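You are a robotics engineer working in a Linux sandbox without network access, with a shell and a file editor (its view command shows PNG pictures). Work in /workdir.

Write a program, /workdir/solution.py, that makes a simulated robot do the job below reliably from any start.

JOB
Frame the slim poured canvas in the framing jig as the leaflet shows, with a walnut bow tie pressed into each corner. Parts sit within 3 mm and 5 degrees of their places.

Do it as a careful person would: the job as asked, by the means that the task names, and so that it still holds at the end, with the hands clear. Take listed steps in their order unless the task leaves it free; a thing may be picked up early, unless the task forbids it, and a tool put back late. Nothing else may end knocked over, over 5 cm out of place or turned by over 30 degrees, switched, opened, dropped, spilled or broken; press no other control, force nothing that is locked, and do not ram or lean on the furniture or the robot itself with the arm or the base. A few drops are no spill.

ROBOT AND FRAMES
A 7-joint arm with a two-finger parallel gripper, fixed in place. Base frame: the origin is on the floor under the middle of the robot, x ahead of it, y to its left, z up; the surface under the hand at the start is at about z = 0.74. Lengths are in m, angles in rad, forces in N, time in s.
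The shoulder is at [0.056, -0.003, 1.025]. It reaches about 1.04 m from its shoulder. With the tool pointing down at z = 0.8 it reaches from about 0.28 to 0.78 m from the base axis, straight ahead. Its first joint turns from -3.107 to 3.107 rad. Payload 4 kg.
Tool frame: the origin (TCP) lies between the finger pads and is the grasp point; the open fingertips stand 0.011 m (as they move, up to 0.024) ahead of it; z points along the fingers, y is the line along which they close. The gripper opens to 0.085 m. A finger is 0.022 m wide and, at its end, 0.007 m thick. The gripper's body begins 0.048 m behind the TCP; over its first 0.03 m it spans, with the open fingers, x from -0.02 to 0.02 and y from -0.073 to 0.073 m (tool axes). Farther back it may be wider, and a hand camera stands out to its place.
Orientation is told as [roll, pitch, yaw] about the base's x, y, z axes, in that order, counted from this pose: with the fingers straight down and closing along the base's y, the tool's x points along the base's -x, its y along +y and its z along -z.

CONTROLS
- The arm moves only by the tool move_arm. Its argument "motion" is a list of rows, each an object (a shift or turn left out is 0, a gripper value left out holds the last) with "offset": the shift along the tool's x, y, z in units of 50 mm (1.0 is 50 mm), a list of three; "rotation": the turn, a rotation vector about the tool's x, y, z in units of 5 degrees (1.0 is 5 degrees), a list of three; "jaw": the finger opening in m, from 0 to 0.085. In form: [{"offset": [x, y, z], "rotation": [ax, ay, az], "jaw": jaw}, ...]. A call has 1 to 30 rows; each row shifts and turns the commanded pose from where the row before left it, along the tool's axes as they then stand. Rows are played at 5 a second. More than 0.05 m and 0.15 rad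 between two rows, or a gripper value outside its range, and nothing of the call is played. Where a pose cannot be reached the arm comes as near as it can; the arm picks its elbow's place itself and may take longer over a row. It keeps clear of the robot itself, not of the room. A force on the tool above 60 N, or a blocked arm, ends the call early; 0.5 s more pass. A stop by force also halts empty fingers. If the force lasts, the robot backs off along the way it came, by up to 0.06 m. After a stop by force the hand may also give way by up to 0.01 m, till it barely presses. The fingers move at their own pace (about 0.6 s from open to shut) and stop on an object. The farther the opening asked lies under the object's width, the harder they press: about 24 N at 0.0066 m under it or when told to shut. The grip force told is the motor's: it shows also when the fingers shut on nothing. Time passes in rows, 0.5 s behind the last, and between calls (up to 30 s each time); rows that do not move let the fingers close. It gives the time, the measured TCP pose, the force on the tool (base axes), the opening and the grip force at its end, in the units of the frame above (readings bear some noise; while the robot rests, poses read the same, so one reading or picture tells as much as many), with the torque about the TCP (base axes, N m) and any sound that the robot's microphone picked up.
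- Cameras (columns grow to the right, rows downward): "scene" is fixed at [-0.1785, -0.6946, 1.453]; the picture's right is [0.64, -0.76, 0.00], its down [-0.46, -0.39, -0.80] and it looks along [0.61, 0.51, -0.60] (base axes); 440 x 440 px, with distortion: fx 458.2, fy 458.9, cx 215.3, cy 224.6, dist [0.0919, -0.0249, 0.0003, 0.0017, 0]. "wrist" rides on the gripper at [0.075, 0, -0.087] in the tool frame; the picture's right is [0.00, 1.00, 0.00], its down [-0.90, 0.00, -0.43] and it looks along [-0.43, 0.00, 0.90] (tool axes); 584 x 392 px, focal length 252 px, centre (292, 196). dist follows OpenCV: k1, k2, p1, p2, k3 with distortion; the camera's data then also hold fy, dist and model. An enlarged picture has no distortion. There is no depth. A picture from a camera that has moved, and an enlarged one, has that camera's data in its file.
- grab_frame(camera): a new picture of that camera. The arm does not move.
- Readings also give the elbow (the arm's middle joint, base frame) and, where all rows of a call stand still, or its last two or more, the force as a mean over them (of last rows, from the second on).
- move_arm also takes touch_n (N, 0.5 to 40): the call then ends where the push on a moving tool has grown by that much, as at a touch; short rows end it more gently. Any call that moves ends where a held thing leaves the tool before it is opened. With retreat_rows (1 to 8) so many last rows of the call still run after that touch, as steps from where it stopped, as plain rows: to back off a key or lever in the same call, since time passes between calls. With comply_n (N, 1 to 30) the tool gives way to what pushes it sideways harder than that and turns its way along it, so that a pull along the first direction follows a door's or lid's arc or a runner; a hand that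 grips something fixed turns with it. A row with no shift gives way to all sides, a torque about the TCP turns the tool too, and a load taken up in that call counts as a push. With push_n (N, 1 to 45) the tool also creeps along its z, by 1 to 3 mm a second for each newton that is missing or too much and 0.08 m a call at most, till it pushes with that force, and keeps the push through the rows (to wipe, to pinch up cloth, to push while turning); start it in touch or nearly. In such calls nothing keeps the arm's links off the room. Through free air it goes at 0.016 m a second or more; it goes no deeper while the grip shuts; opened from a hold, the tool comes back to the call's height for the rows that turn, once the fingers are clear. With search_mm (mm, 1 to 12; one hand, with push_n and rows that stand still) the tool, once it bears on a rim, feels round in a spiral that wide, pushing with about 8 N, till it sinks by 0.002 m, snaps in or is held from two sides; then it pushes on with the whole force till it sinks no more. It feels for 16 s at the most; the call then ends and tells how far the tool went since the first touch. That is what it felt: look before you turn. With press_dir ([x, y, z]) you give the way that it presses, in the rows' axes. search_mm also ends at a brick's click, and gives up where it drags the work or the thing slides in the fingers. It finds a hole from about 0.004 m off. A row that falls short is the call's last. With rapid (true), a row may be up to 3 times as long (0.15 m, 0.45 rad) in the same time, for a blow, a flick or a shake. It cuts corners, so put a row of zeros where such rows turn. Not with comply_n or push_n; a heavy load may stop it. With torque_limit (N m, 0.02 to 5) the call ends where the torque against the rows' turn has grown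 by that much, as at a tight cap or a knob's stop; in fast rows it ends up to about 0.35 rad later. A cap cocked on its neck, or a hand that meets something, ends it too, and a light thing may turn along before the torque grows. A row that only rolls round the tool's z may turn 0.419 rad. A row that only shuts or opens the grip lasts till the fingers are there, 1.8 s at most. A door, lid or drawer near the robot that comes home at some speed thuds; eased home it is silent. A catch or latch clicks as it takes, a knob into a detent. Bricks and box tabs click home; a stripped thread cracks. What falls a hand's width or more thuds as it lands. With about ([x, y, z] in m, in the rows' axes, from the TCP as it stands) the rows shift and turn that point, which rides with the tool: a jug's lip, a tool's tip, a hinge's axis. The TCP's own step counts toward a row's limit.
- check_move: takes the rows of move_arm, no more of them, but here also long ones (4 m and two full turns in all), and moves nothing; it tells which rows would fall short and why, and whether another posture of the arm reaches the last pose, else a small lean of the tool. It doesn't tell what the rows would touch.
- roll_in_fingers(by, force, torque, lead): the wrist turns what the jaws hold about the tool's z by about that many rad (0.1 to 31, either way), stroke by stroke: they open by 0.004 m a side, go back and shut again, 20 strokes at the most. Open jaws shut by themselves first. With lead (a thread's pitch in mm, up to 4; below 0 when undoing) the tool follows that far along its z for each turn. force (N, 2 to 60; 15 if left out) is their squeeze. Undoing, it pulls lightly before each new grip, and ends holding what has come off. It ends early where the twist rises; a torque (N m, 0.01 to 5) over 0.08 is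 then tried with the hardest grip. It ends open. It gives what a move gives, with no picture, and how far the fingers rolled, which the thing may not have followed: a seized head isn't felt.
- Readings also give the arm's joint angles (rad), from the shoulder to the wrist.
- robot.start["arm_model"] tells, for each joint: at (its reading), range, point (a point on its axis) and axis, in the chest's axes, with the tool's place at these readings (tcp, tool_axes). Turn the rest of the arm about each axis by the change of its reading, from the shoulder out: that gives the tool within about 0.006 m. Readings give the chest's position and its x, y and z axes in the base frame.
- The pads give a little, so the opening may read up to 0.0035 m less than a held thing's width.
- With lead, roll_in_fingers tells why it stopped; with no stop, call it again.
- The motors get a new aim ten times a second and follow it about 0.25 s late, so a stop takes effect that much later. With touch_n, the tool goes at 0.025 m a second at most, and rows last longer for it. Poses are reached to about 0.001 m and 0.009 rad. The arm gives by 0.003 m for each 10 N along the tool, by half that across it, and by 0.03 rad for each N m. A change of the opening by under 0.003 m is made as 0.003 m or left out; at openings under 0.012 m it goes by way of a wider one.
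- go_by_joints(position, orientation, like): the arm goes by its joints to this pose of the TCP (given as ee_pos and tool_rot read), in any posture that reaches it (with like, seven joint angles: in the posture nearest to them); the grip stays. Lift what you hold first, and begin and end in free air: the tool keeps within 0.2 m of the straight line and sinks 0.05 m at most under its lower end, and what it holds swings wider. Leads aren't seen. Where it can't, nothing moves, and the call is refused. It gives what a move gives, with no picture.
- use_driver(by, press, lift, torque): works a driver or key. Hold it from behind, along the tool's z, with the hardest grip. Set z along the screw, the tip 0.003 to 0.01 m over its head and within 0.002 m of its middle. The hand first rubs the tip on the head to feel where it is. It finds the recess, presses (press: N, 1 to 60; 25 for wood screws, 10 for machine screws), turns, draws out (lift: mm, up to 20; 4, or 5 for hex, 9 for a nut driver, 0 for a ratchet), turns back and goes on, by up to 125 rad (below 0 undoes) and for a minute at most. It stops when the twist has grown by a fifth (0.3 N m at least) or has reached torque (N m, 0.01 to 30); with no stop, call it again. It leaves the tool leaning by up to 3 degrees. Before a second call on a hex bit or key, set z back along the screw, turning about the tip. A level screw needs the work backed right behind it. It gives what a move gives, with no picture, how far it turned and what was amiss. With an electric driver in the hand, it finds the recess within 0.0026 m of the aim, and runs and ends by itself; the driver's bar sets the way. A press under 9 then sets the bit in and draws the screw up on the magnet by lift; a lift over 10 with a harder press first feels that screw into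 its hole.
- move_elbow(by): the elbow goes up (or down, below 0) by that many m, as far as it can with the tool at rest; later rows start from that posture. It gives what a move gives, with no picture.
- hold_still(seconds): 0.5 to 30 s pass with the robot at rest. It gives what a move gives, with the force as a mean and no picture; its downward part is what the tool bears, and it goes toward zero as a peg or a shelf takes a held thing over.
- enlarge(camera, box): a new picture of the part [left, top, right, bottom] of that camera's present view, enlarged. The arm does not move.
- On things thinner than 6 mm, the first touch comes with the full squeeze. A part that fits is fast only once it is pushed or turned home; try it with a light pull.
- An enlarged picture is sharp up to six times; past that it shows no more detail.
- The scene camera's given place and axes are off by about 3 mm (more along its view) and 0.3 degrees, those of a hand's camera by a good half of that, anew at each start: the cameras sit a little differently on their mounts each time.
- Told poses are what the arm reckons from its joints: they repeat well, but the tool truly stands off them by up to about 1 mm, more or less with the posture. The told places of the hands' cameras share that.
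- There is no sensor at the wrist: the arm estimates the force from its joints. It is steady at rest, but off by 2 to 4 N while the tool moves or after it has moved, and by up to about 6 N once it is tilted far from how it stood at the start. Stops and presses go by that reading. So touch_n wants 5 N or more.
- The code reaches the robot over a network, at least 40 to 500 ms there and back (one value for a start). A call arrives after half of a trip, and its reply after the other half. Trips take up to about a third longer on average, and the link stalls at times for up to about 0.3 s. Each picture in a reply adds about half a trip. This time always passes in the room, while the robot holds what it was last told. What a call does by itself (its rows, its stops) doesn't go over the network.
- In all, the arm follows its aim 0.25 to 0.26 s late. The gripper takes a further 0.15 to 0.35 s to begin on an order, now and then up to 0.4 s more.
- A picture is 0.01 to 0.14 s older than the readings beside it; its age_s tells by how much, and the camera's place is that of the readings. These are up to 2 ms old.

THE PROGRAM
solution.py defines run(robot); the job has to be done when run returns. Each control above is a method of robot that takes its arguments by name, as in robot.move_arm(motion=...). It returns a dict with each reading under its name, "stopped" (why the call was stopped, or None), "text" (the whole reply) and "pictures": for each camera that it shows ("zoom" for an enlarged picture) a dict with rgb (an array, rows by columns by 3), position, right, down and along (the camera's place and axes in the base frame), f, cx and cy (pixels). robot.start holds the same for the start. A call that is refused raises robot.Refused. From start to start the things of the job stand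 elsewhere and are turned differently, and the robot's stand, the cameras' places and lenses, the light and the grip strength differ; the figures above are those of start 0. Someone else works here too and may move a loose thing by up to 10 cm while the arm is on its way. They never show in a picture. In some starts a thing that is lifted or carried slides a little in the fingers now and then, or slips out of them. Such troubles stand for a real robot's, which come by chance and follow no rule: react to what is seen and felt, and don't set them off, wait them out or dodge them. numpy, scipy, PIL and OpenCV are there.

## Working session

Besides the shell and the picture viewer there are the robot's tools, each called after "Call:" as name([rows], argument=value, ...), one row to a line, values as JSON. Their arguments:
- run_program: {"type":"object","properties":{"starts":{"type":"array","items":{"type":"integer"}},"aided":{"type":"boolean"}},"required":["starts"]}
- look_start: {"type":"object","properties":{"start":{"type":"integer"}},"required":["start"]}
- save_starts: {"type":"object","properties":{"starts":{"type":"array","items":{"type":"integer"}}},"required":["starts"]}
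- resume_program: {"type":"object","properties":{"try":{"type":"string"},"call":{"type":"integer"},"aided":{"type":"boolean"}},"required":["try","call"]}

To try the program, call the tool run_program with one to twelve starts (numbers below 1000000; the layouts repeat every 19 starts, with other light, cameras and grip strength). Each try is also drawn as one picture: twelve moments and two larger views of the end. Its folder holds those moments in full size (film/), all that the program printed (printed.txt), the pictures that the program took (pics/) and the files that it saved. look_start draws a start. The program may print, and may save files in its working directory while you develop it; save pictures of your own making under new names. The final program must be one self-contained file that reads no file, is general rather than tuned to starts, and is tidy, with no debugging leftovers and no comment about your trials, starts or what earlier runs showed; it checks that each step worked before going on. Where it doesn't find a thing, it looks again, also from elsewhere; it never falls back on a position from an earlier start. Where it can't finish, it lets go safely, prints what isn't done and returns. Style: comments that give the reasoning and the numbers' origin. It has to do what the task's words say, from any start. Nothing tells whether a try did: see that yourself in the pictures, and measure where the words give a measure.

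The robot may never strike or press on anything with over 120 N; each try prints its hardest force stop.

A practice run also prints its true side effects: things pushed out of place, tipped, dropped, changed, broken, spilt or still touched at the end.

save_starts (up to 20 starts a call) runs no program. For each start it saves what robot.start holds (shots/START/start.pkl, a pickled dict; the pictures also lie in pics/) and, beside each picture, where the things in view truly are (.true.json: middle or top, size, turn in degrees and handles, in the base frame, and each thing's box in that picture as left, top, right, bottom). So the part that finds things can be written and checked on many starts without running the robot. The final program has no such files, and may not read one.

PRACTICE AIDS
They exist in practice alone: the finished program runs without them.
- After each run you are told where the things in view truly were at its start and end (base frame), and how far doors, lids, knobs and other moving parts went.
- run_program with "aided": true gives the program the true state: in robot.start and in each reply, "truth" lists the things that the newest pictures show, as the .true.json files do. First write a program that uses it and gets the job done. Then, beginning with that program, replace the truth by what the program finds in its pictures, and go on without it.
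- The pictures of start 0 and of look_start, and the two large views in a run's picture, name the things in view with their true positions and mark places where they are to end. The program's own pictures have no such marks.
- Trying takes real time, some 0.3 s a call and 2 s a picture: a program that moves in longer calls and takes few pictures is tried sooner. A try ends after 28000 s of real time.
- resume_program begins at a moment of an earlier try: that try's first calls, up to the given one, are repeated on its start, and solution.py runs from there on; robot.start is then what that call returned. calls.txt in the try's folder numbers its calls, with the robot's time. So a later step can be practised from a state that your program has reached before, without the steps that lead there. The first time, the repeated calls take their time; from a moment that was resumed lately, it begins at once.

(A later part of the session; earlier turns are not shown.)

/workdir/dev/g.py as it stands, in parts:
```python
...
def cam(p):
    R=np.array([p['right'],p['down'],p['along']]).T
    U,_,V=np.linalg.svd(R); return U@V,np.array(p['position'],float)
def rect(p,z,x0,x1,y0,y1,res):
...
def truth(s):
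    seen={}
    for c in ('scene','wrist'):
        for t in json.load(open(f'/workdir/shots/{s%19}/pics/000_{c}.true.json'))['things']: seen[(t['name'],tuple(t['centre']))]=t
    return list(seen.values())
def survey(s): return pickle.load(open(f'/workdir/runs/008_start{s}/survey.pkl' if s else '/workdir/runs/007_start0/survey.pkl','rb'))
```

```bash
cd /workdir; mkdir -p src
cat > src/1_shapes.py <<'E'
"""Frame the slim poured canvas in the framing jig.

The leaflet's order is: two long bars, two short bars, four bow ties, the canvas.
Every part is found with the wrist camera by fitting its edges, and is measured again
in the fingers, in the same picture as its place, because the fits (0.4 mm for a bar,
0.2 mm for a tie) are finer than the arm's and the camera's told poses.
"""
import itertools
from dataclasses import dataclass

import cv2
import numpy as np
from numpy.linalg import inv, norm
from scipy import ndimage
from scipy.spatial import ConvexHull, cKDTree
from scipy.spatial.transform import Rotation

MM = 0.001
DEG = np.pi / 180
TABLE_Z = 0.74


# ---------------------------------------------------------------------------------------
# Poses (4 x 4 matrices)
# ---------------------------------------------------------------------------------------

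def rigid(position=(0, 0, 0), turn=(0, 0, 0)):
    """The pose with this position and rotation vector."""
    pose = np.eye(4)
    pose[:3, :3] = Rotation.from_rotvec(turn).as_matrix()
    pose[:3, 3] = position
    return pose


def level(x=0.0, y=0.0, z=0.0, yaw=0.0):
    return rigid((x, y, z), (0, 0, yaw))


def place(pose, points):
    return np.asarray(points) @ pose[:3, :3].T + pose[:3, 3]


def difference(pose, other):
    """Shift and rotation vector that lead from pose to other, in the axes of pose."""
    step = inv(pose) @ other
    return np.r_[step[:3, 3], Rotation.from_matrix(step[:3, :3]).as_rotvec()]


def yaw_of(pose):
    return np.arctan2(pose[1, 0], pose[0, 0])


def tilt_of(pose):
    return np.arccos(np.clip(pose[2, 2], -1, 1))


def wrap(angle, period=2 * np.pi):
    return (angle + period / 2) % period - period / 2


# ---------------------------------------------------------------------------------------
# Shapes. Outer sizes are those of the kit; the details were measured by fitting these
# same models to enlarged pictures from several sides. All are given in mm.
# ---------------------------------------------------------------------------------------

class Shape:
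    """Sharp edges to be seen, and convex lumps that hide edges and take up room."""

    def __init__(self, edges, lumps):
        self.edges = np.array(edges, float).reshape(-1, 2, 3) * MM
        self.lumps = [np.array(lump, float) * MM for lump in lumps]
        self.faces = [np.unique(ConvexHull(lump).equations.round(7), axis=0)
                      for lump in self.lumps]
        self.corners = np.vstack(self.lumps)


def raised(outline, z):
    return [(x, y, z) for x, y in outline]


def loop(points):
    return list(zip(points, points[1:] + points[:1]))


def prism(outline, low, high):
    return raised(outline, low) + raised(outline, high)


def rectangle(half_x, half_y, x=0.0, y=0.0):
    return [(x + i * half_x, y + j * half_y) for i, j in ((1, 1), (-1, 1), (-1, -1), (1, -1))]


BAR_WIDTH, BAR_HEIGHT, LEDGE_HEIGHT = 32, 18, 6
POCKET_DEPTH = 13
TIE_LENGTH, TIE_WIDTH, TIE_HEIGHT = 20, 12, 14
CANVAS_LENGTH, CANVAS_WIDTH, CANVAS_HEIGHT = 160, 54, 20
BOARD_HEIGHT, STOP_HEIGHT = 12, 9
# The pockets' middles in the finished frame (230 x 124 mm), half a bar's width inside it.
CORNER_X, CORNER_Y = 99, 46


def bar_shape(pocket_x):
    """Origin under the middle of the top; x along the bar, y toward its ledge."""
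    def end(side):
        mitre = np.array([-side, 1]) / np.sqrt(2)
        inward = np.array([-side, -1]) / np.sqrt(2)
        middle = np.array([side * (pocket_x - 0.2), 0])
        pocket = [middle + along * mitre + deep * inward
                  for along, deep in ((-3.4, 0), (-6.28, 10.3), (6.28, 10.3), (3.4, 0))]
        tip, wall, ledge = (middle + np.array([-side, 1]) * y for y in (-16, 16, 28))
        return [tuple(point) for point in (tip, *pocket, wall, ledge)]

    a, b = end(1), end(-1)
    top, floor = BAR_HEIGHT, BAR_HEIGHT - POCKET_DEPTH
    foot = [a[0], a[6], b[6], b[0]]
    edges = loop(raised(a[:6] + b[5::-1], top)) + loop(raised(foot, 0))
    edges += loop(raised([a[5], a[6], b[6], b[5]], LEDGE_HEIGHT))
    lumps = [prism(foot, 0, floor), prism([a[5], a[6], b[6], b[5]], 0, LEDGE_HEIGHT)]
    lumps += [prism([a[i], a[j], b[j], b[i]], 0, top) for i, j in ((0, 2), (2, 3), (3, 5))]
    for e in (a, b):
        edges += [prism([e[0]], 0, top), prism([e[5]], LEDGE_HEIGHT, top)]
        lumps += [prism(e[:3], 0, top), prism(e[3:6], 0, top)]
    # The three middle strips would close the pockets; the first and last stop at their backs.
    lumps[2] = prism([a[0], a[2], b[2], b[0]], 0, top)
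    return Shape(edges, lumps)


def tie_shape():
    """Origin under the middle, x along it. Both faces have a chamfer 0.5 wide and 1 high."""
    def ring(inset, z):
        x, end, neck = TIE_LENGTH / 2 - inset, TIE_WIDTH / 2 - inset, 3.2 - inset
        return raised([(x, end), (0, neck), (-x, end), (-x, -end), (0, -neck), (x, -end)], z)

    rings = [ring(0.5, 0), ring(0, 1), ring(0, TIE_HEIGHT - 1), ring(0.5, TIE_HEIGHT)]
    points = np.vstack(rings)
    edges = sum(map(loop, rings), []) + list(zip(rings[1], rings[2]))
    return Shape(edges, [points[points[:, 0] >= 0], points[points[:, 0] <= 0]])


def canvas_shape():
    """Origin under the middle, x toward the red end."""
    outline = rectangle(CANVAS_LENGTH / 2, CANVAS_WIDTH / 2)
    low, high = raised(outline, 0), raised(outline, CANVAS_HEIGHT)
    return Shape(loop(low) + loop(high) + list(zip(low, high)), [low + high])


def jig_shape():
    """Origin in the middle of the board's top, x along it: a centre plate and eight stops."""
    edges = loop(raised(rectangle(144.55, 84.55), 0))
    lumps = [prism(rectangle(145, 85), -BOARD_HEIGHT, 0)]
    blocks = [(0, 0, 70.5, 17.55, 5, 2, 3)]
    for i, j in itertools.product((1, -1), repeat=2):
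        blocks += [(93 * i, 68.4 * j, 17, 6, STOP_HEIGHT, 2.5, 4),
                   (121.4 * i, 44 * j, 6, 13, STOP_HEIGHT, 2.5, 4)]
    for x, y, half_x, half_y, height, bevel, bevel_height in blocks:
        outline = rectangle(half_x, half_y, x, y)
        rings = [raised(outline, 0), raised(outline, height - bevel_height),
                 raised(rectangle(half_x - bevel, half_y - bevel, x, y), height)]
        edges += sum(map(loop, rings), [])
        lumps.append(sum(rings, []))
    return Shape(edges, lumps)


LEAFLET_LEAN = 28 * DEG
# The card's outline and its three dark drawings, as (leftward, up the card).
LEAFLET_CARD = rectangle(210, 151, 0, 151)
LEAFLET_DRAWINGS = [rectangle(69, 41, -131, 68),
                    [(62, 115), (-50, 81), (-18, 32), (92, 69)],
                    [(173, 233), (102, 210), (122, 179), (193, 203)]]


def on_leaflet(outline):
    return [(up * np.sin(LEAFLET_LEAN), left, up * np.cos(LEAFLET_LEAN)) for left, up in outline]


def leaflet_shape():
    """Origin in the middle of its foot, x away from the reader; solid down to the table."""
    card = on_leaflet(LEAFLET_CARD)
    edges = sum((loop(on_leaflet(outline)) for outline in [LEAFLET_CARD] + LEAFLET_DRAWINGS), [])
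    return Shape(edges, [card + [(x + 20, y, 0) for x, y, _ in card]])


LONG, SHORT, TIE, CANVAS = "long bar", "short bar", "bow tie", "canvas"
JIG, LEAFLET = "jig", "leaflet"
SHAPES = {LONG: bar_shape(CORNER_X), SHORT: bar_shape(CORNER_Y), TIE: tie_shape(),
          CANVAS: canvas_shape(), JIG: jig_shape(), LEAFLET: leaflet_shape()}
KIT = {LONG: 2, SHORT: 2, TIE: 4, CANVAS: 1}


@dataclass(eq=False)
class Thing:
    kind: str
    pose: np.ndarray

    @property
    def shape(self):
        return SHAPES[self.kind]

    @property
    def middle(self):
        corners = self.shape.corners
        return place(self.pose, (corners.min(0) + corners.max(0)) / 2)

    def lumps(self):
        return [place(self.pose, lump) for lump in self.shape.lumps]


def tip_ahead(opening):
    """How far the fingertips stand ahead of the TCP: they swing on links of 57 mm, from
    24 mm (shut) to 11 mm (open), as felt against the table."""
    link = 57.15 * MM
    return 24.4 * MM - link + np.sqrt(link ** 2 - (opening / 2 - 5.7 * MM) ** 2)


def finger_lumps(opening):
    """Pads, their backings and the links, in the tool frame."""
    y, tip = opening / MM / 2, tip_ahead(opening) / MM
    one_side = [
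        [(11, y, tip), (11, y + 7.5, tip), (11, y, tip - 38), (11, y + 7.5, tip - 38)],
        [(8, y + 7, tip - 4), (8, y + 13, tip - 4), (9, y + 7, tip - 40), (9, y + 22, tip - 40)],
        [(20, y, tip - 38), (20, y + 30, tip - 40), (20, 58 + 0.36 * y, -52),
         (20, 58 + 0.36 * y, -90), (20, 4, -72), (20, 4, -90)]]
    return [np.array([(i * a, side * b, c) for a, b, c in lump for i in (1, -1)]) * MM
            for lump in one_side for side in (1, -1)]


PALM = np.array(prism(rectangle(20, 30), -90, -48)) * MM
# Behind the palm: the wrist, the camera, a box opposite to it and the arm's own camera head.
WRIST_LUMPS = [np.array(lump) * MM for lump in (
    prism([(47 * np.cos(a), 47 * np.sin(a)) for a in np.arange(12) * 30 * DEG], -350, -72),
    prism(rectangle(36, 18, 66), -125, -78),
    prism(rectangle(16, 22, -48), -130, -78),
    prism(rectangle(22, 47, 52), -175, -132))]


E
python3 - <<'E'
s=open('src/1_shapes.py').read()
a=s.index("    # The three middle strips"); b=s.index("    return Shape(edges, lumps)\n\n\ndef tie_shape")
open('src/1_shapes.py','w').write(s[:a]+s[b:])
E
cat > src/2_vision.py <<'E'
# ---------------------------------------------------------------------------------------
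# Pictures
# ---------------------------------------------------------------------------------------

def paint_over(canvas, points, value=1):
    """Fill the convex hull of these (column, row) points."""
    hull = cv2.convexHull(np.round(np.clip(points, -3e4, 3e4) * 8).astype(np.int32))
    cv2.fillConvexPoly(canvas, hull, value, shift=3)


def grown(mask, cells):
    size = 2 * int(round(cells)) + 1
    return cv2.dilate(mask, cv2.getStructuringElement(cv2.MORPH_ELLIPSE, (size, size)))


def told_pose(shot):
    pose = rigid(shot["position"])
    axes = np.column_stack([shot["right"], shot["down"], shot["along"]])
    pose[:3, :3] = Rotation.from_matrix(axes).as_matrix()
    return pose


@dataclass
class Camera:
    mount: np.ndarray   # its told pose in the tool frame
    error: np.ndarray   # its true pose in its told frame
    grey: np.ndarray    # the bare table's colour, which stands for light and colour cast


class Picture:
    def __init__(self, shot, camera, opening):
        self.rgb = shot["rgb"].astype(np.float32)
        self.size = np.array(self.rgb.shape[1::-1])
        self.focal = shot["f"]
        self.centre = np.array([shot["cx"], shot["cy"]]) - 0.5
        self.told, self.camera = told_pose(shot), camera
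        self.tool = self.told @ inv(camera.mount)
        hand = np.zeros(self.rgb.shape[:2], np.uint8)
        for lump in finger_lumps(opening) + [PALM]:
            paint_over(hand, self.pixels(place(self.tool, lump)))
        # The links are drawn roughly: keep 0.012 rad (1.5 mm at the fingers) away from them.
        self.clear = 1 - grown(hand, 0.012 * self.focal)
        self.known_colours = None

    @property
    def pose(self):
        return self.told @ self.camera.error

    def project(self, seen):
        """Pixels of points in the camera's frame."""
        return self.centre + self.focal * seen[..., :2] / np.maximum(seen[..., 2:], 1e-4)

    def pixels(self, points):
        return self.project(place(inv(self.pose), points))

    def shows(self, pixels, border=0):
        inside = ((pixels >= border) & (pixels <= self.size - 1 - border)).all(-1)
        column, row = np.clip(pixels, 0, self.size - 1).astype(int).T
        return inside & (self.clear[row, column] > 0)

    def colour(self, name):
        """Where the picture has this material. The limits are on log ratios against the
        table: pine reads red 0.2 and yellow 0.35, walnut 0.28 and 0.17 and is dark."""
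        if self.known_colours is None:
            logs = np.log((cv2.GaussianBlur(self.rgb, (0, 0), 0.7) + 4) / (self.camera.grey + 4))
            red, yellow = logs[..., 0] - logs[..., 1], logs[..., 1] - logs[..., 2]
            light = logs.mean(2)
            self.known_colours = {
                "pine": (red > 0.09) & (red < 0.45) & (yellow > 0.18) & (yellow > red),
                "walnut": ((red > 0.11) & (red < 0.55) & (yellow > -0.03) & (yellow < red)
                           & (light < -0.2)),
                "paint": ((red > 0.4) | ((yellow < -0.1) & (red > 0))
                          | ((light > 0.25) & (red > 0.03) & (yellow < 0.2))),
                "red": (red > 0.6) & (yellow > -0.2) & (light > -0.4),
                "blue": (red < -0.2) & (yellow < -0.15),
                "dark": light < -0.45,
                "table": (abs(red) < 0.09) & (abs(yellow) < 0.12) & (abs(light + 0.1) < 0.45)}
        return self.known_colours[name]

    def warp(self, image, origin, step_u, step_v, size):
        """The image as it falls on the plane origin + column * step_u + row * step_v."""
        to_camera = inv(self.pose)
        plane = np.column_stack([to_camera[:3, :3] @ step_u, to_camera[:3, :3] @ step_v,
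                                 place(to_camera, origin)])
        lens = np.array([[self.focal, 0, self.centre[0]], [0, self.focal, self.centre[1]],
                         [0, 0, 1]])
        out = cv2.warpPerspective(image.astype(np.float32), lens @ plane, size,
                                  flags=cv2.INTER_LINEAR | cv2.WARP_INVERSE_MAP)
        depth = (plane[2, 0] * np.arange(size[0]) + plane[2, 2]
                 + plane[2, 1] * np.arange(size[1])[:, None])
        return out * (depth > 0)

    def outline(self, things):
        mask = np.zeros_like(self.clear)
        for thing in things:
            for lump in thing.lumps():
                seen = place(inv(self.pose), lump)
                if seen[:, 2].max() > 0.02:
                    seen[:, 2] = np.maximum(seen[:, 2], 0.02)
                    paint_over(mask, self.project(seen))
        return mask


class Plan:
    """A grid over the table: columns along x, rows along y."""

    def __init__(self, low, high, cell):
        self.low, self.cell = np.array(low, float), cell
        self.size = tuple(int(n) for n in np.ceil((np.array(high) - low) / cell))

    def empty(self, dtype=np.float32):
        return np.zeros(self.size[::-1], dtype)

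    def cells(self, points):
        return (np.asarray(points)[..., :2] - self.low) / self.cell

    def point(self, column, row):
        return self.low + self.cell * np.array([column, row])

    def read(self, grid, points):
        index = np.clip(np.rint(self.cells(points)).astype(int), 0, np.array(self.size) - 1)
        return grid[index[..., 1], index[..., 0]]

    def warp(self, picture, image, z):
        return picture.warp(image, np.r_[self.low, z], (self.cell, 0, 0), (0, self.cell, 0),
                            self.size)

    def mosaic(self, pictures, colour, z, known=()):
        """The share of the pictures that show this colour at height z, known things aside."""
        votes, voters = self.empty(), self.empty()
        for picture in pictures:
            votes += self.warp(picture, picture.colour(colour) * picture.clear
                               * (1 - picture.outline(known)), z)
            voters += self.warp(picture, picture.clear, z)
        return votes / np.maximum(voters, 1)


# ---------------------------------------------------------------------------------------
# Fitting a shape's edges to pictures
# ---------------------------------------------------------------------------------------

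def hidden(points, eye, things):
    """Which points have one of the things between them and the eye."""
    covered = np.zeros(len(points), bool)
    for thing in things:
        start = place(inv(thing.pose), points)
        ray = place(inv(thing.pose), eye) - start
        for faces in thing.shape.faces:
            # A skin of 0.05 mm keeps a lump from hiding its own edges.
            outside, rate = start @ faces[:, :3].T + faces[:, 3] + 0.05 * MM, ray @ faces[:, :3].T
            crossing = -outside / np.where(rate == 0, 1e-12, rate)
            enter = np.where(rate < 0, crossing, 0).max(1)
            covered |= np.maximum(enter, 0) < np.where(rate >= 0, crossing, 1).min(1)
    return covered


def edge_samples(picture, thing, others):
    """Points along the visible edges: in the thing's frame, as pixels, the direction of
    their edge in the picture, and whether no other edge runs within 3 pixels."""
    edges = thing.shape.edges
    ends = picture.pixels(place(thing.pose, edges))
    lengths = norm(ends[:, 1] - ends[:, 0], axis=1)
    counts = np.minimum(lengths / 4, 150).astype(int)
    edge = np.repeat(np.arange(len(edges)), counts)
    share = np.concatenate([np.arange(1, n + 1) / (n + 1) for n in counts])
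    points = edges[edge, 0] + share[:, None] * (edges[edge, 1] - edges[edge, 0])
    world = place(thing.pose, points)
    pixels = picture.pixels(world)
    keep = picture.shows(pixels, border=5)
    keep[keep] = ~hidden(world[keep], picture.pose[:3, 3], [thing, *others])
    edge, points, pixels = edge[keep], points[keep], pixels[keep]
    along = (ends[edge, 1] - ends[edge, 0]) / lengths[edge, None]
    i, j = cKDTree(pixels).query_pairs(4.5, output_type="ndarray").T
    gap = pixels[i] - pixels[j]
    gap = abs(gap[:, 0] * along[i, 1] - gap[:, 1] * along[i, 0])
    crowded = (edge[i] != edge[j]) & (gap > 0.6) & (gap < 3)
    alone = np.ones(len(points), bool)
    alone[i[crowded]] = alone[j[crowded]] = False
    return points, pixels, along, alone


def edge_offsets(picture, pixels, along, reach):
    """How far the likeliest edge within reach lies across each sample (NaN: there is none)."""
    across = along[:, ::-1] * (1, -1)
    steps = np.arange(-reach - 4, reach + 4.1, 0.5)
    grid = (pixels[:, None, None] + steps[:, None, None] * across[:, None, None]
            + np.arange(-3, 4)[:, None] * along[:, None, None]).astype(np.float32)
    grid = grid.reshape(len(pixels), -1, 2)
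    strips = cv2.remap(picture.rgb, grid, None, cv2.INTER_LINEAR, borderMode=cv2.BORDER_REPLICATE)
    profiles = strips.reshape(len(pixels), len(steps), -1, 3).mean(2)
    slope = 2 * norm(ndimage.gaussian_filter1d(profiles, 1.5, axis=1, order=1), axis=2)
    # The flat parts of the profiles tell how steep the grain alone is.
    least = max(2.0, 3 * np.percentile(slope, 25))
    before, here, after = slope[:, :-2], slope[:, 1:-1], slope[:, 2:]
    steps = steps[1:-1]
    peak = (here > before) & (here >= after) & (here > least) & (abs(steps) <= reach)
    merit = peak * np.minimum(here, 6 * least) * np.exp(-(steps / reach) ** 2)
    best = np.arange(len(pixels)), merit.argmax(1)
    bend = np.minimum(before[best] - 2 * here[best] + after[best], -1e-6)
    offsets = steps[best[1]] + 0.25 * (before[best] - after[best]) / bend
    return np.where(peak[best], offsets, np.nan), across


def edge_equations(picture, thing, others, reach):
    """Offsets (pixels), their weights, and how they change with a small shift and turn of the
    thing (in its own axes) and of the camera."""
    points, pixels, along, alone = edge_samples(picture, thing, others)
    if len(points) == 0:
        return np.zeros(0), np.zeros(0), np.zeros((0, 12))
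    offsets, across = edge_offsets(picture, pixels, along, reach)
    to_camera = inv(picture.pose) @ thing.pose
    seen = place(to_camera, points)
    pull = np.c_[across, -(across * seen[:, :2]).sum(1) / seen[:, 2]] * picture.focal / seen[:, 2:]
    own = pull @ to_camera[:3, :3]
    change = np.c_[own, np.cross(points, own), -pull, -np.cross(seen, pull)]
    return offsets, np.where(alone, 1.0, 0.1), change


@dataclass
class Fit:
    pose: np.ndarray
    support: float   # the share of the visible edges that the pictures bear out
    seen: int        # the number of samples on visible edges


def spread(x=0.0, y=0.0, z=0.0, roll=0.0, pitch=0.0, yaw=0.0):
    """How far a pose may be off along and about the base's axes, in mm and degrees."""
    return np.maximum(np.r_[np.array([x, y, z]) * MM, np.array([roll, pitch, yaw]) * DEG], 1e-6)


def fit_edges(thing, pictures, doubt, others=(), reach=6, axes=np.eye(4), camera_doubt=None):
    """Move the thing until its edges lie on those in the pictures.

    doubt is the spread of its pose along and about these axes; reach is how many pixels
    its edges may be off. With camera_doubt the camera's mounting error is fitted too.
    """
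    camera = pictures[0].camera
    thing = Thing(thing.kind, thing.pose.copy())
    first, first_error = thing.pose.copy(), camera.error.copy()
    turn = np.kron(np.eye(2), axes[:3, :3].T @ first[:3, :3])
    prior = np.zeros((12, 12))
    prior[:6, :6] = turn.T @ np.diag(doubt ** -2.0) @ turn
    prior[6:, 6:] = np.diag((spread() if camera_doubt is None else camera_doubt) ** -2.0)
    for within in [r for r in (24, 16, 11, 8, 6, 4, 3) if r <= reach] + [3, 2, 2]:
        offsets, weights, change = (np.concatenate(part) for part in zip(
            *(edge_equations(picture, thing, others, within) for picture in pictures)))
        found = ~np.isnan(offsets)
        if found.sum() < 12:
            return Fit(first, 0.0, len(offsets))
        gone = np.r_[difference(first, thing.pose), difference(first_error, camera.error)]
        step = np.zeros(12)
        for _ in range(6):
            left = offsets[found] - change[found] @ step
            weighted = change[found].T * weights[found] / (1 + (4 * left / within) ** 2)
            step = np.linalg.solve(weighted @ change[found] + prior,
                                   weighted @ offsets[found] - prior @ gone)
        thing.pose = thing.pose @ rigid(step[:3], step[3:6])
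        if camera_doubt is not None:
            camera.error = camera.error @ rigid(step[6:9], step[9:])
    borne_out = abs(offsets[found] - change[found] @ step) < 1.2
    return Fit(thing.pose, weights[found][borne_out].sum() / weights.sum(), len(offsets))


# ---------------------------------------------------------------------------------------
# Finding things
# ---------------------------------------------------------------------------------------

COLOUR = {LONG: "pine", SHORT: "pine", TIE: "walnut", CANVAS: "paint", JIG: "blue"}
WORKSPACE = (0.1, -0.9), (1.05, 0.8)


def match_outline(plan, belief, z, thing, yaws, eye=None, count=1):
    """The best places for the thing's outline in a map of its colour at height z, as
    (score, pose). The thing stands at the origin and is tried at each yaw; with an eye, it
    casts its outline as seen from there. Full inside and empty around scores 1."""
    radius = norm(thing.shape.corners, axis=1).max()
    border = max(2.5 * MM, 0.05 * radius)
    half = int((1.15 * radius + border + (0 if eye is None else 12 * MM)) / plan.cell) + 2
    best, best_yaw = plan.empty() - 1, plan.empty()
    for yaw in yaws:
        stencil = np.zeros((2 * half + 1,) * 2, np.uint8)
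        # Of the jig only the plate and the stops are blue.
        for lump in Thing(thing.kind, level(yaw=yaw) @ thing.pose).lumps()[thing.kind == JIG:]:
            if eye is not None:
                lump = eye + (lump - eye) * (z - eye[2]) / (lump[:, 2:] - eye[2])
            paint_over(stencil, lump[:, :2] / plan.cell + half)
        rim = grown(stencil, border / plan.cell) - stencil
        score = cv2.filter2D(belief, -1, stencil / stencil.sum() - 0.7 * rim / rim.sum(),
                             borderType=cv2.BORDER_CONSTANT)
        best_yaw[score > best] = yaw
        best = np.maximum(best, score)
    found = []
    for _ in range(count):
        row, column = np.unravel_index(best.argmax(), best.shape)
        pose = level(*plan.point(column, row), 0, best_yaw[row, column]) @ thing.pose
        found.append((float(best[row, column]), pose))
        cv2.circle(best, (int(column), int(row)), int(max(0.012, 0.3 * radius) / plan.cell), -1, -1)
    return found


def find_jig(pictures):
    plan, z = Plan(*WORKSPACE, 2 * MM), TABLE_Z + BOARD_HEIGHT * MM
    belief = plan.mosaic(pictures, COLOUR[JIG], z + 4 * MM)
    # Its x is taken toward the robot's left, which is the left in the leaflet's drawings.
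    (score, pose), = match_outline(plan, belief, z, Thing(JIG, level(z=z)),
                                   np.arange(0, 180, 2) * DEG)
    fit = fit_edges(Thing(JIG, pose), pictures, spread(9, 9, yaw=5), reach=4)
    return Thing(JIG, fit.pose) if score > 0.4 and fit.support > 0.4 else None


def find_leaflet(pictures):
    """Sweep a leaning plane over the table, for the place where the leaflet's dark drawings
    fall on it alike in all pictures."""
    cell, span, rows = 5 * MM, 0.9, 52
    stencil = np.zeros((rows, 86), np.uint8)
    for drawing in LEAFLET_DRAWINGS:
        paint_over(stencil, np.array(drawing) * MM / cell + (43, 0))
    stencil = stencil - stencil.mean()
    inks = [cv2.GaussianBlur(picture.clear * np.where(picture.colour("table"), -0.3, 1.0),
                             (0, 0), 1.5) for picture in pictures]
    best = (0, None)
    for yaw, x in itertools.product(np.arange(-32, 33, 4) * DEG, np.arange(0.5, 1.0, 0.008)):
        foot = level(x, 0, TABLE_Z, yaw)
        left, up = np.array(on_leaflet([(cell, 0), (0, cell)])) @ foot[:3, :3].T
        ink = sum(picture.warp(image, place(foot, (0, -span, 0)), left, up,
                               (int(2 * span / cell), rows))
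                  for picture, image in zip(pictures, inks))
        scores = cv2.matchTemplate(ink.astype(np.float32), stencil.astype(np.float32),
                                   cv2.TM_CCORR)[0]
        if scores.max() > best[0]:
            best = scores.max(), foot @ level(y=(scores.argmax() + 43) * cell - span)
    if best[1] is None:
        return None
    fit = fit_edges(Thing(LEAFLET, best[1]), pictures, spread(10, 10, yaw=4), reach=8)
    return Thing(LEAFLET, fit.pose) if fit.support > 0.3 else None


def red_end_first(canvas, pictures):
    """The canvas's pose, turned about if need be so that its x points to the red end."""
    patch = np.mgrid[45:76:3, -20:21:4, CANVAS_HEIGHT:CANVAS_HEIGHT + 1].reshape(3, -1).T * MM
    poses, votes = [canvas.pose, canvas.pose @ level(yaw=np.pi)], [0, 0]
    for picture, i in itertools.product(pictures, (0, 1)):
        pixels = picture.pixels(place(poses[i], patch))
        column, row = pixels[picture.shows(pixels)].astype(int).T
        votes[i] += picture.colour("red")[row, column].sum()
    return poses[int(np.argmax(votes))]


def find_parts(pictures, wanted, known):
    """Loose parts in pictures from high up; wanted tells how many of each kind."""
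    parts = []
    for kind in (CANVAS, LONG, SHORT, TIE):
        if not wanted[kind]:
            continue
        plan = Plan(*WORKSPACE, (1 if kind == TIE else 2) * MM)
        z = TABLE_Z + SHAPES[kind].corners[:, 2].max() * 0.6
        belief = plan.mosaic(pictures, COLOUR[kind], z, known + parts)
        yaws = np.arange(0, 180, 15) if kind == TIE else np.arange(0, 360, 4)
        rated = []
        for score, pose in match_outline(plan, belief, z, Thing(kind, level(z=TABLE_Z)),
                                         yaws * DEG, count=wanted[kind] + 4):
            fit = fit_edges(Thing(kind, pose), pictures, spread(5, 5, yaw=10), known + parts,
                            reach=3 if kind == TIE else 4)
            print("   ", kind, round(score, 2), round(fit.support, 2), fit.seen, fit.pose[:2, 3].round(3)) if DEBUG else 0
            if score > 0.25 and fit.support > 0.5:
                rated.append((score + fit.support, Thing(kind, fit.pose)))
        parts += [thing for _, thing in sorted(rated, key=lambda r: -r[0])[:wanted[kind]]]
    for part in parts:
        if part.kind == CANVAS:
            part.pose = red_end_first(part, pictures)
    return parts


DEBUG = False
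E
cat > dev/build.py <<'E'
import glob,sys
s=''.join(open(f).read() for f in sorted(glob.glob('/workdir/src/[0-9]_*.py')))
open('/workdir/dev/prog.py','w').write(s)
if 'final' in sys.argv: open('/workdir/solution.py','w').write(s)
elif 'dev' in sys.argv: open('/workdir/solution.py','w').write(s+'\n\n'+open('/workdir/dev/tail.py').read().replace('#ARGS','ARGS=%r'%sys.argv[2:]))
E
cat > dev/t_find.py <<'E'
import sys,time; sys.path.insert(0,'dev')
import g, prog
from prog import *
def load(s):
    S=g.survey(s); st=g.pickle.load(open(f'shots/{s}/start.pkl','rb'))
    T=rigid(st['ee_pos']); T[:3,:3]=Rotation.from_euler('xyz',st['tool_rot']).as_matrix()@g.R0
    cam=Camera(inv(T)@told_pose(st['pictures']['wrist']),np.eye(4),np.median(np.vstack([p['rgb'][:220:4,150:430:4].reshape(-1,3) for p in S]),0))
    return [Picture(p,cam,.085) for p in S]
if __name__=='__main__':
  prog.DEBUG='-v' in sys.argv
  for s in [int(a) for a in sys.argv[1:] if a!='-v']:
    P=load(s); t0=time.time(); jig=find_jig(P); t1=time.time(); lf=find_leaflet(P); t2=time.time()
    parts=find_parts(P,KIT,[t for t in (jig,lf) if t]); t3=time.time()
    o=[]
    for p in parts:
        T=[t for t in g.truth(s) if p.kind.split()[0] in t['name']]; t=min(T,key=lambda t:norm(p.middle[:2]-t['centre'][:2]))
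        o.append(f"{p.kind[0]}{norm(p.middle[:2]-t['centre'][:2])*1e3:.0f}/{wrap(yaw_of(p.pose)/DEG-t['yaw'],180 if p.kind==TIE else 360):.0f}")
    print(s,len(parts),jig.pose[:2,3].round(3),round(yaw_of(jig.pose)/DEG,1),lf and (place(lf.pose,(.096,0,0))[:2].round(3),round(yaw_of(lf.pose)/DEG)),*o,f'{t1-t0:.0f} {t2-t1:.0f} {t3-t2:.0f}s')
E
python3 dev/build.py; python3 dev/t_find.py -v 3;  python3 dev/t_find.py 0 1 2 4 5 6 7 8 9 10 11 12
```

```text
    canvas 0.67 0.36 86 [ 1.016 -0.352]
    canvas 0.65 0.55 325 [0.68  0.088]
    canvas 0.55 0.4 70 [ 1.014 -0.376]
    canvas 0.54 0.3 107 [ 1.012 -0.328]
    canvas 0.48 0.45 331 [0.677 0.06 ]
    long bar 0.8 0.65 503 [0.547 0.161]
    long bar 0.76 0.89 735 [0.376 0.092]
    long bar 0.67 0.45 524 [0.559 0.189]
    long bar 0.65 0.46 545 [0.559 0.122]
    long bar 0.64 0.42 582 [0.41  0.079]
    long bar 0.64 0.48 734 [0.344 0.083]
    short bar 0.85 0.87 179 [ 0.416 -0.438]
    short bar 0.75 0.83 270 [ 0.409 -0.275]
    short bar 0.63 0.57 190 [ 0.419 -0.422]
    short bar 0.62 0.36 145 [ 0.562 -0.753]
    short bar 0.61 0.68 265 [ 0.421 -0.283]
    short bar 0.6 0.4 61 [ 0.649 -0.826]
    bow tie 0.61 0.49 19 [0.8   0.625]
    bow tie 0.61 0.96 37 [ 0.567 -0.356]
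    bow tie 0.6 0.75 46 [ 0.602 -0.407]
    bow tie 0.55 0.86 70 [ 0.673 -0.159]
    bow tie 0.55 0.0 13 [0.821 0.726]
    bow tie 0.55 0.0 19 [0.774 0.631]
    bow tie 0.54 0.86 40 [ 0.621 -0.669]
    bow tie 0.5 0.0 19 [0.813 0.675]
3 9 [ 0.545 -0.177] 89.9 None c2/-179 l4/-0 l3/1 s4/1 s4/-0 b4/-1 b3/0 b2/-3 b3/3 2 3 8s
0 8 [ 0.545 -0.132] 90.0 (array([0.616, 0.294]), 4) l1/-0 l29/178 s2/-0 s1/0 b2/-0 b2/-2 b2/1 b2/-2 2 4 8s
1 9 [0.548 0.169] 89.9 (array([0.849, 0.081]), -1) c3/179 l3/0 l3/0 s4/-0 s4/-1 b4/-6 b4/0 b3/2 b4/2 2 5 9s
2 7 [0.547 0.173] 90.1 (array([ 0.61 , -0.187]), 6) c8/180 l3/-0 l3/0 s4/-0 s8/0 b3/-0 b3/3 2 4 9s
4 8 [ 0.594 -0.029] 90.1 (array([0.575, 0.319]), 4) l1/0 l938/88 s1/-0 s0/0 b2/-2 b0/2 b1/4 b3/1 2 4 8s
5 8 [ 0.596 -0.13 ] 90.2 (array([0.708, 0.241]), -11) l1/0 l869/50 s1/-0 s1/1 b1/-1 b1/-4 b3/-3 b2/-2 2 4 8s
6 9 [ 0.543 -0.179] 90.0 (array([ 0.847, -0.172]), -4) c3/-180 l2/1 l1/-0 s4/0 s1/0 b3/2 b3/2 b3/-3 b5/29 2 4 8s
7 9 [ 0.545 -0.08 ] 89.9 None c0/-180 l0/0 l1/-0 s0/0 s1/0 b0/-4 b1/-1 b1/1 b1/0 2 3 8s
8 9 [ 0.545 -0.077] 90.3 None c11/-180 l4/0 l3/0 s3/0 s3/1 b3/0 b4/1 b3/-6 b4/-3 2 4 7s
9 9 [ 0.592 -0.029] 90.0 (array([ 0.893, -0.051]), 4) c5/-180 l2/-0 l1/-0 s3/0 s7/0 b1/1 b2/-1 b4/-9 b4/-2 2 4 8s
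10 9 [ 0.598 -0.13 ] 89.9 (array([0.566, 0.345]), 19) c3/-175 l4/0 l869/69 s3/-1 s3/-0 b3/-1 b3/3 b3/-3 b4/-5 2 4 7s
11 9 [ 0.593 -0.08 ] 90.1 None c1/-179 l2/-0 l1/-0 s0/1 s0/-1 b2/5 b1/-1 b2/-6 b1/-3 2 4 8s
12 8 [ 0.543 -0.082] 89.8 (array([0.602, 0.297]), 0) l2/-0 l42/178 s2/0 s1/-0 b3/0 b1/-0 b2/2 b2/2 2 5 8s
```

```bash
cd /workdir && ls && cat src/1_shapes.py
```

```text
dev
m1.png
m2.png
m3.png
m4.png
mont.py
pics
runs
shots
solution.py
src
start0
"""Frame the slim poured canvas in the framing jig.

The leaflet's order is: two long bars, two short bars, four bow ties, the canvas.
Every part is found with the wrist camera by fitting its edges, and is measured again
in the fingers, in the same picture as its place, because the fits (0.4 mm for a bar,
0.2 mm for a tie) are finer than the arm's and the camera's told poses.
"""
import itertools
from dataclasses import dataclass

import cv2
import numpy as np
from numpy.linalg import inv, norm
from scipy import ndimage
from scipy.spatial import ConvexHull, cKDTree
from scipy.spatial.transform import Rotation

MM = 0.001
DEG = np.pi / 180
TABLE_Z = 0.74


# ---------------------------------------------------------------------------------------
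# Poses (4 x 4 matrices)
# ---------------------------------------------------------------------------------------

def rigid(position=(0, 0, 0), turn=(0, 0, 0)):
    """The pose with this position and rotation vector."""
    pose = np.eye(4)
    pose[:3, :3] = Rotation.from_rotvec(turn).as_matrix()
    pose[:3, 3] = position
    return pose


def level(x=0.0, y=0.0, z=0.0, yaw=0.0):
    return rigid((x, y, z), (0, 0, yaw))


def place(pose, points):
    return np.asarray(points) @ pose[:3, :3].T + pose[:3, 3]


def difference(pose, other):
    """Shift and rotation vector that lead from pose to other, in the axes of pose."""
    step = inv(pose) @ other
    return np.r_[step[:3, 3], Rotation.from_matrix(step[:3, :3]).as_rotvec()]


def yaw_of(pose):
    return np.arctan2(pose[1, 0], pose[0, 0])


def tilt_of(pose):
    return np.arccos(np.clip(pose[2, 2], -1, 1))


def wrap(angle, period=2 * np.pi):
    return (angle + period / 2) % period - period / 2


# ---------------------------------------------------------------------------------------
# Shapes. Outer sizes are those of the kit; the details were measured by fitting these
# same models to enlarged pictures from several sides. All are given in mm.
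# ---------------------------------------------------------------------------------------

class Shape:
    """Sharp edges to be seen, and convex lumps that hide edges and take up room."""

    def __init__(self, edges, lumps):
        self.edges = np.array(edges, float).reshape(-1, 2, 3) * MM
        self.lumps = [np.array(lump, float) * MM for lump in lumps]
        self.faces = [np.unique(ConvexHull(lump).equations.round(7), axis=0)
                      for lump in self.lumps]
        self.corners = np.vstack(self.lumps)


def raised(outline, z):
    return [(x, y, z) for x, y in outline]


def loop(points):
    return list(zip(points, points[1:] + points[:1]))


def prism(outline, low, high):
    return raised(outline, low) + raised(outline, high)


def rectangle(half_x, half_y, x=0.0, y=0.0):
    return [(x + i * half_x, y + j * half_y) for i, j in ((1, 1), (-1, 1), (-1, -1), (1, -1))]


BAR_WIDTH, BAR_HEIGHT, LEDGE_HEIGHT = 32, 18, 6
POCKET_DEPTH = 13
TIE_LENGTH, TIE_WIDTH, TIE_HEIGHT = 20, 12, 14
CANVAS_LENGTH, CANVAS_WIDTH, CANVAS_HEIGHT = 160, 54, 20
BOARD_HEIGHT, STOP_HEIGHT = 12, 9
# The pockets' middles in the finished frame (230 x 124 mm), half a bar's width inside it.
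CORNER_X, CORNER_Y = 99, 46


def bar_shape(pocket_x):
    """Origin under the middle of the top; x along the bar, y toward its ledge."""
    def end(side):
        mitre = np.array([-side, 1]) / np.sqrt(2)
        inward = np.array([-side, -1]) / np.sqrt(2)
        middle = np.array([side * (pocket_x - 0.2), 0])
        pocket = [middle + along * mitre + deep * inward
                  for along, deep in ((-3.4, 0), (-6.28, 10.3), (6.28, 10.3), (3.4, 0))]
        tip, wall, ledge = (middle + np.array([-side, 1]) * y for y in (-16, 16, 28))
        return [tuple(point) for point in (tip, *pocket, wall, ledge)]

    a, b = end(1), end(-1)
    top, floor = BAR_HEIGHT, BAR_HEIGHT - POCKET_DEPTH
    foot = [a[0], a[6], b[6], b[0]]
    edges = loop(raised(a[:6] + b[5::-1], top)) + loop(raised(foot, 0))
    edges += loop(raised([a[5], a[6], b[6], b[5]], LEDGE_HEIGHT))
    lumps = [prism(foot, 0, floor), prism([a[5], a[6], b[6], b[5]], 0, LEDGE_HEIGHT)]
    lumps += [prism([a[i], a[j], b[j], b[i]], 0, top) for i, j in ((0, 2), (2, 3), (3, 5))]
    for e in (a, b):
        edges += [prism([e[0]], 0, top), prism([e[5]], LEDGE_HEIGHT, top)]
        lumps += [prism(e[:3], 0, top), prism(e[3:6], 0, top)]
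    return Shape(edges, lumps)


def tie_shape():
    """Origin under the middle, x along it. Both faces have a chamfer 0.5 wide and 1 high."""
    def ring(inset, z):
        x, end, neck = TIE_LENGTH / 2 - inset, TIE_WIDTH / 2 - inset, 3.2 - inset
        return raised([(x, end), (0, neck), (-x, end), (-x, -end), (0, -neck), (x, -end)], z)

    rings = [ring(0.5, 0), ring(0, 1), ring(0, TIE_HEIGHT - 1), ring(0.5, TIE_HEIGHT)]
    points = np.vstack(rings)
    edges = sum(map(loop, rings), []) + list(zip(rings[1], rings[2]))
    return Shape(edges, [points[points[:, 0] >= 0], points[points[:, 0] <= 0]])


def canvas_shape():
    """Origin under the middle, x toward the red end."""
    outline = rectangle(CANVAS_LENGTH / 2, CANVAS_WIDTH / 2)
    low, high = raised(outline, 0), raised(outline, CANVAS_HEIGHT)
    return Shape(loop(low) + loop(high) + list(zip(low, high)), [low + high])


def jig_shape():
    """Origin in the middle of the board's top, x along it: a centre plate and eight stops."""
    edges = loop(raised(rectangle(144.55, 84.55), 0))
    lumps = [prism(rectangle(145, 85), -BOARD_HEIGHT, 0)]
    blocks = [(0, 0, 70.5, 17.55, 5, 2, 3)]
    for i, j in itertools.product((1, -1), repeat=2):
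        blocks += [(93 * i, 68.4 * j, 17, 6, STOP_HEIGHT, 2.5, 4),
                   (121.4 * i, 44 * j, 6, 13, STOP_HEIGHT, 2.5, 4)]
    for x, y, half_x, half_y, height, bevel, bevel_height in blocks:
        outline = rectangle(half_x, half_y, x, y)
        rings = [raised(outline, 0), raised(outline, height - bevel_height),
                 raised(rectangle(half_x - bevel, half_y - bevel, x, y), height)]
        edges += sum(map(loop, rings), [])
        lumps.append(sum(rings, []))
    return Shape(edges, lumps)


LEAFLET_LEAN = 28 * DEG
# The card's outline and its three dark drawings, as (leftward, up the card).
LEAFLET_CARD = rectangle(210, 151, 0, 151)
LEAFLET_DRAWINGS = [rectangle(69, 41, -131, 68),
                    [(62, 115), (-50, 81), (-18, 32), (92, 69)],
                    [(173, 233), (102, 210), (122, 179), (193, 203)]]


def on_leaflet(outline):
    return [(up * np.sin(LEAFLET_LEAN), left, up * np.cos(LEAFLET_LEAN)) for left, up in outline]


def leaflet_shape():
    """Origin in the middle of its foot, x away from the reader; solid down to the table."""
    card = on_leaflet(LEAFLET_CARD)
    edges = sum((loop(on_leaflet(outline)) for outline in [LEAFLET_CARD] + LEAFLET_DRAWINGS), [])
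    return Shape(edges, [card + [(x + 20, y, 0) for x, y, _ in card]])


LONG, SHORT, TIE, CANVAS = "long bar", "short bar", "bow tie", "canvas"
JIG, LEAFLET = "jig", "leaflet"
SHAPES = {LONG: bar_shape(CORNER_X), SHORT: bar_shape(CORNER_Y), TIE: tie_shape(),
          CANVAS: canvas_shape(), JIG: jig_shape(), LEAFLET: leaflet_shape()}
KIT = {LONG: 2, SHORT: 2, TIE: 4, CANVAS: 1}


@dataclass(eq=False)
class Thing:
    kind: str
    pose: np.ndarray

    @property
    def shape(self):
        return SHAPES[self.kind]

    @property
    def middle(self):
        corners = self.shape.corners
        return place(self.pose, (corners.min(0) + corners.max(0)) / 2)

    def lumps(self):
        return [place(self.pose, lump) for lump in self.shape.lumps]


def tip_ahead(opening):
    """How far the fingertips stand ahead of the TCP: they swing on links of 57 mm, from
    24 mm (shut) to 11 mm (open), as felt against the table."""
    link = 57.15 * MM
    return 24.4 * MM - link + np.sqrt(link ** 2 - (opening / 2 - 5.7 * MM) ** 2)


def finger_lumps(opening):
    """Pads, their backings and the links, in the tool frame."""
    y, tip = opening / MM / 2, tip_ahead(opening) / MM
    one_side = [
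        [(11, y, tip), (11, y + 7.5, tip), (11, y, tip - 38), (11, y + 7.5, tip - 38)],
        [(8, y + 7, tip - 4), (8, y + 13, tip - 4), (9, y + 7, tip - 40), (9, y + 22, tip - 40)],
        [(20, y, tip - 38), (20, y + 30, tip - 40), (20, 58 + 0.36 * y, -52),
         (20, 58 + 0.36 * y, -90), (20, 4, -72), (20, 4, -90)]]
    return [np.array([(i * a, side * b, c) for a, b, c in lump for i in (1, -1)]) * MM
            for lump in one_side for side in (1, -1)]


PALM = np.array(prism(rectangle(20, 30), -90, -48)) * MM
# Behind the palm: the wrist, the camera, a box opposite to it and the arm's own camera head.
WRIST_LUMPS = [np.array(lump) * MM for lump in (
    prism([(47 * np.cos(a), 47 * np.sin(a)) for a in np.arange(12) * 30 * DEG], -350, -72),
    prism(rectangle(36, 18, 66), -125, -78),
    prism(rectangle(16, 22, -48), -130, -78),
    prism(rectangle(22, 47, 52), -175, -132))]
```

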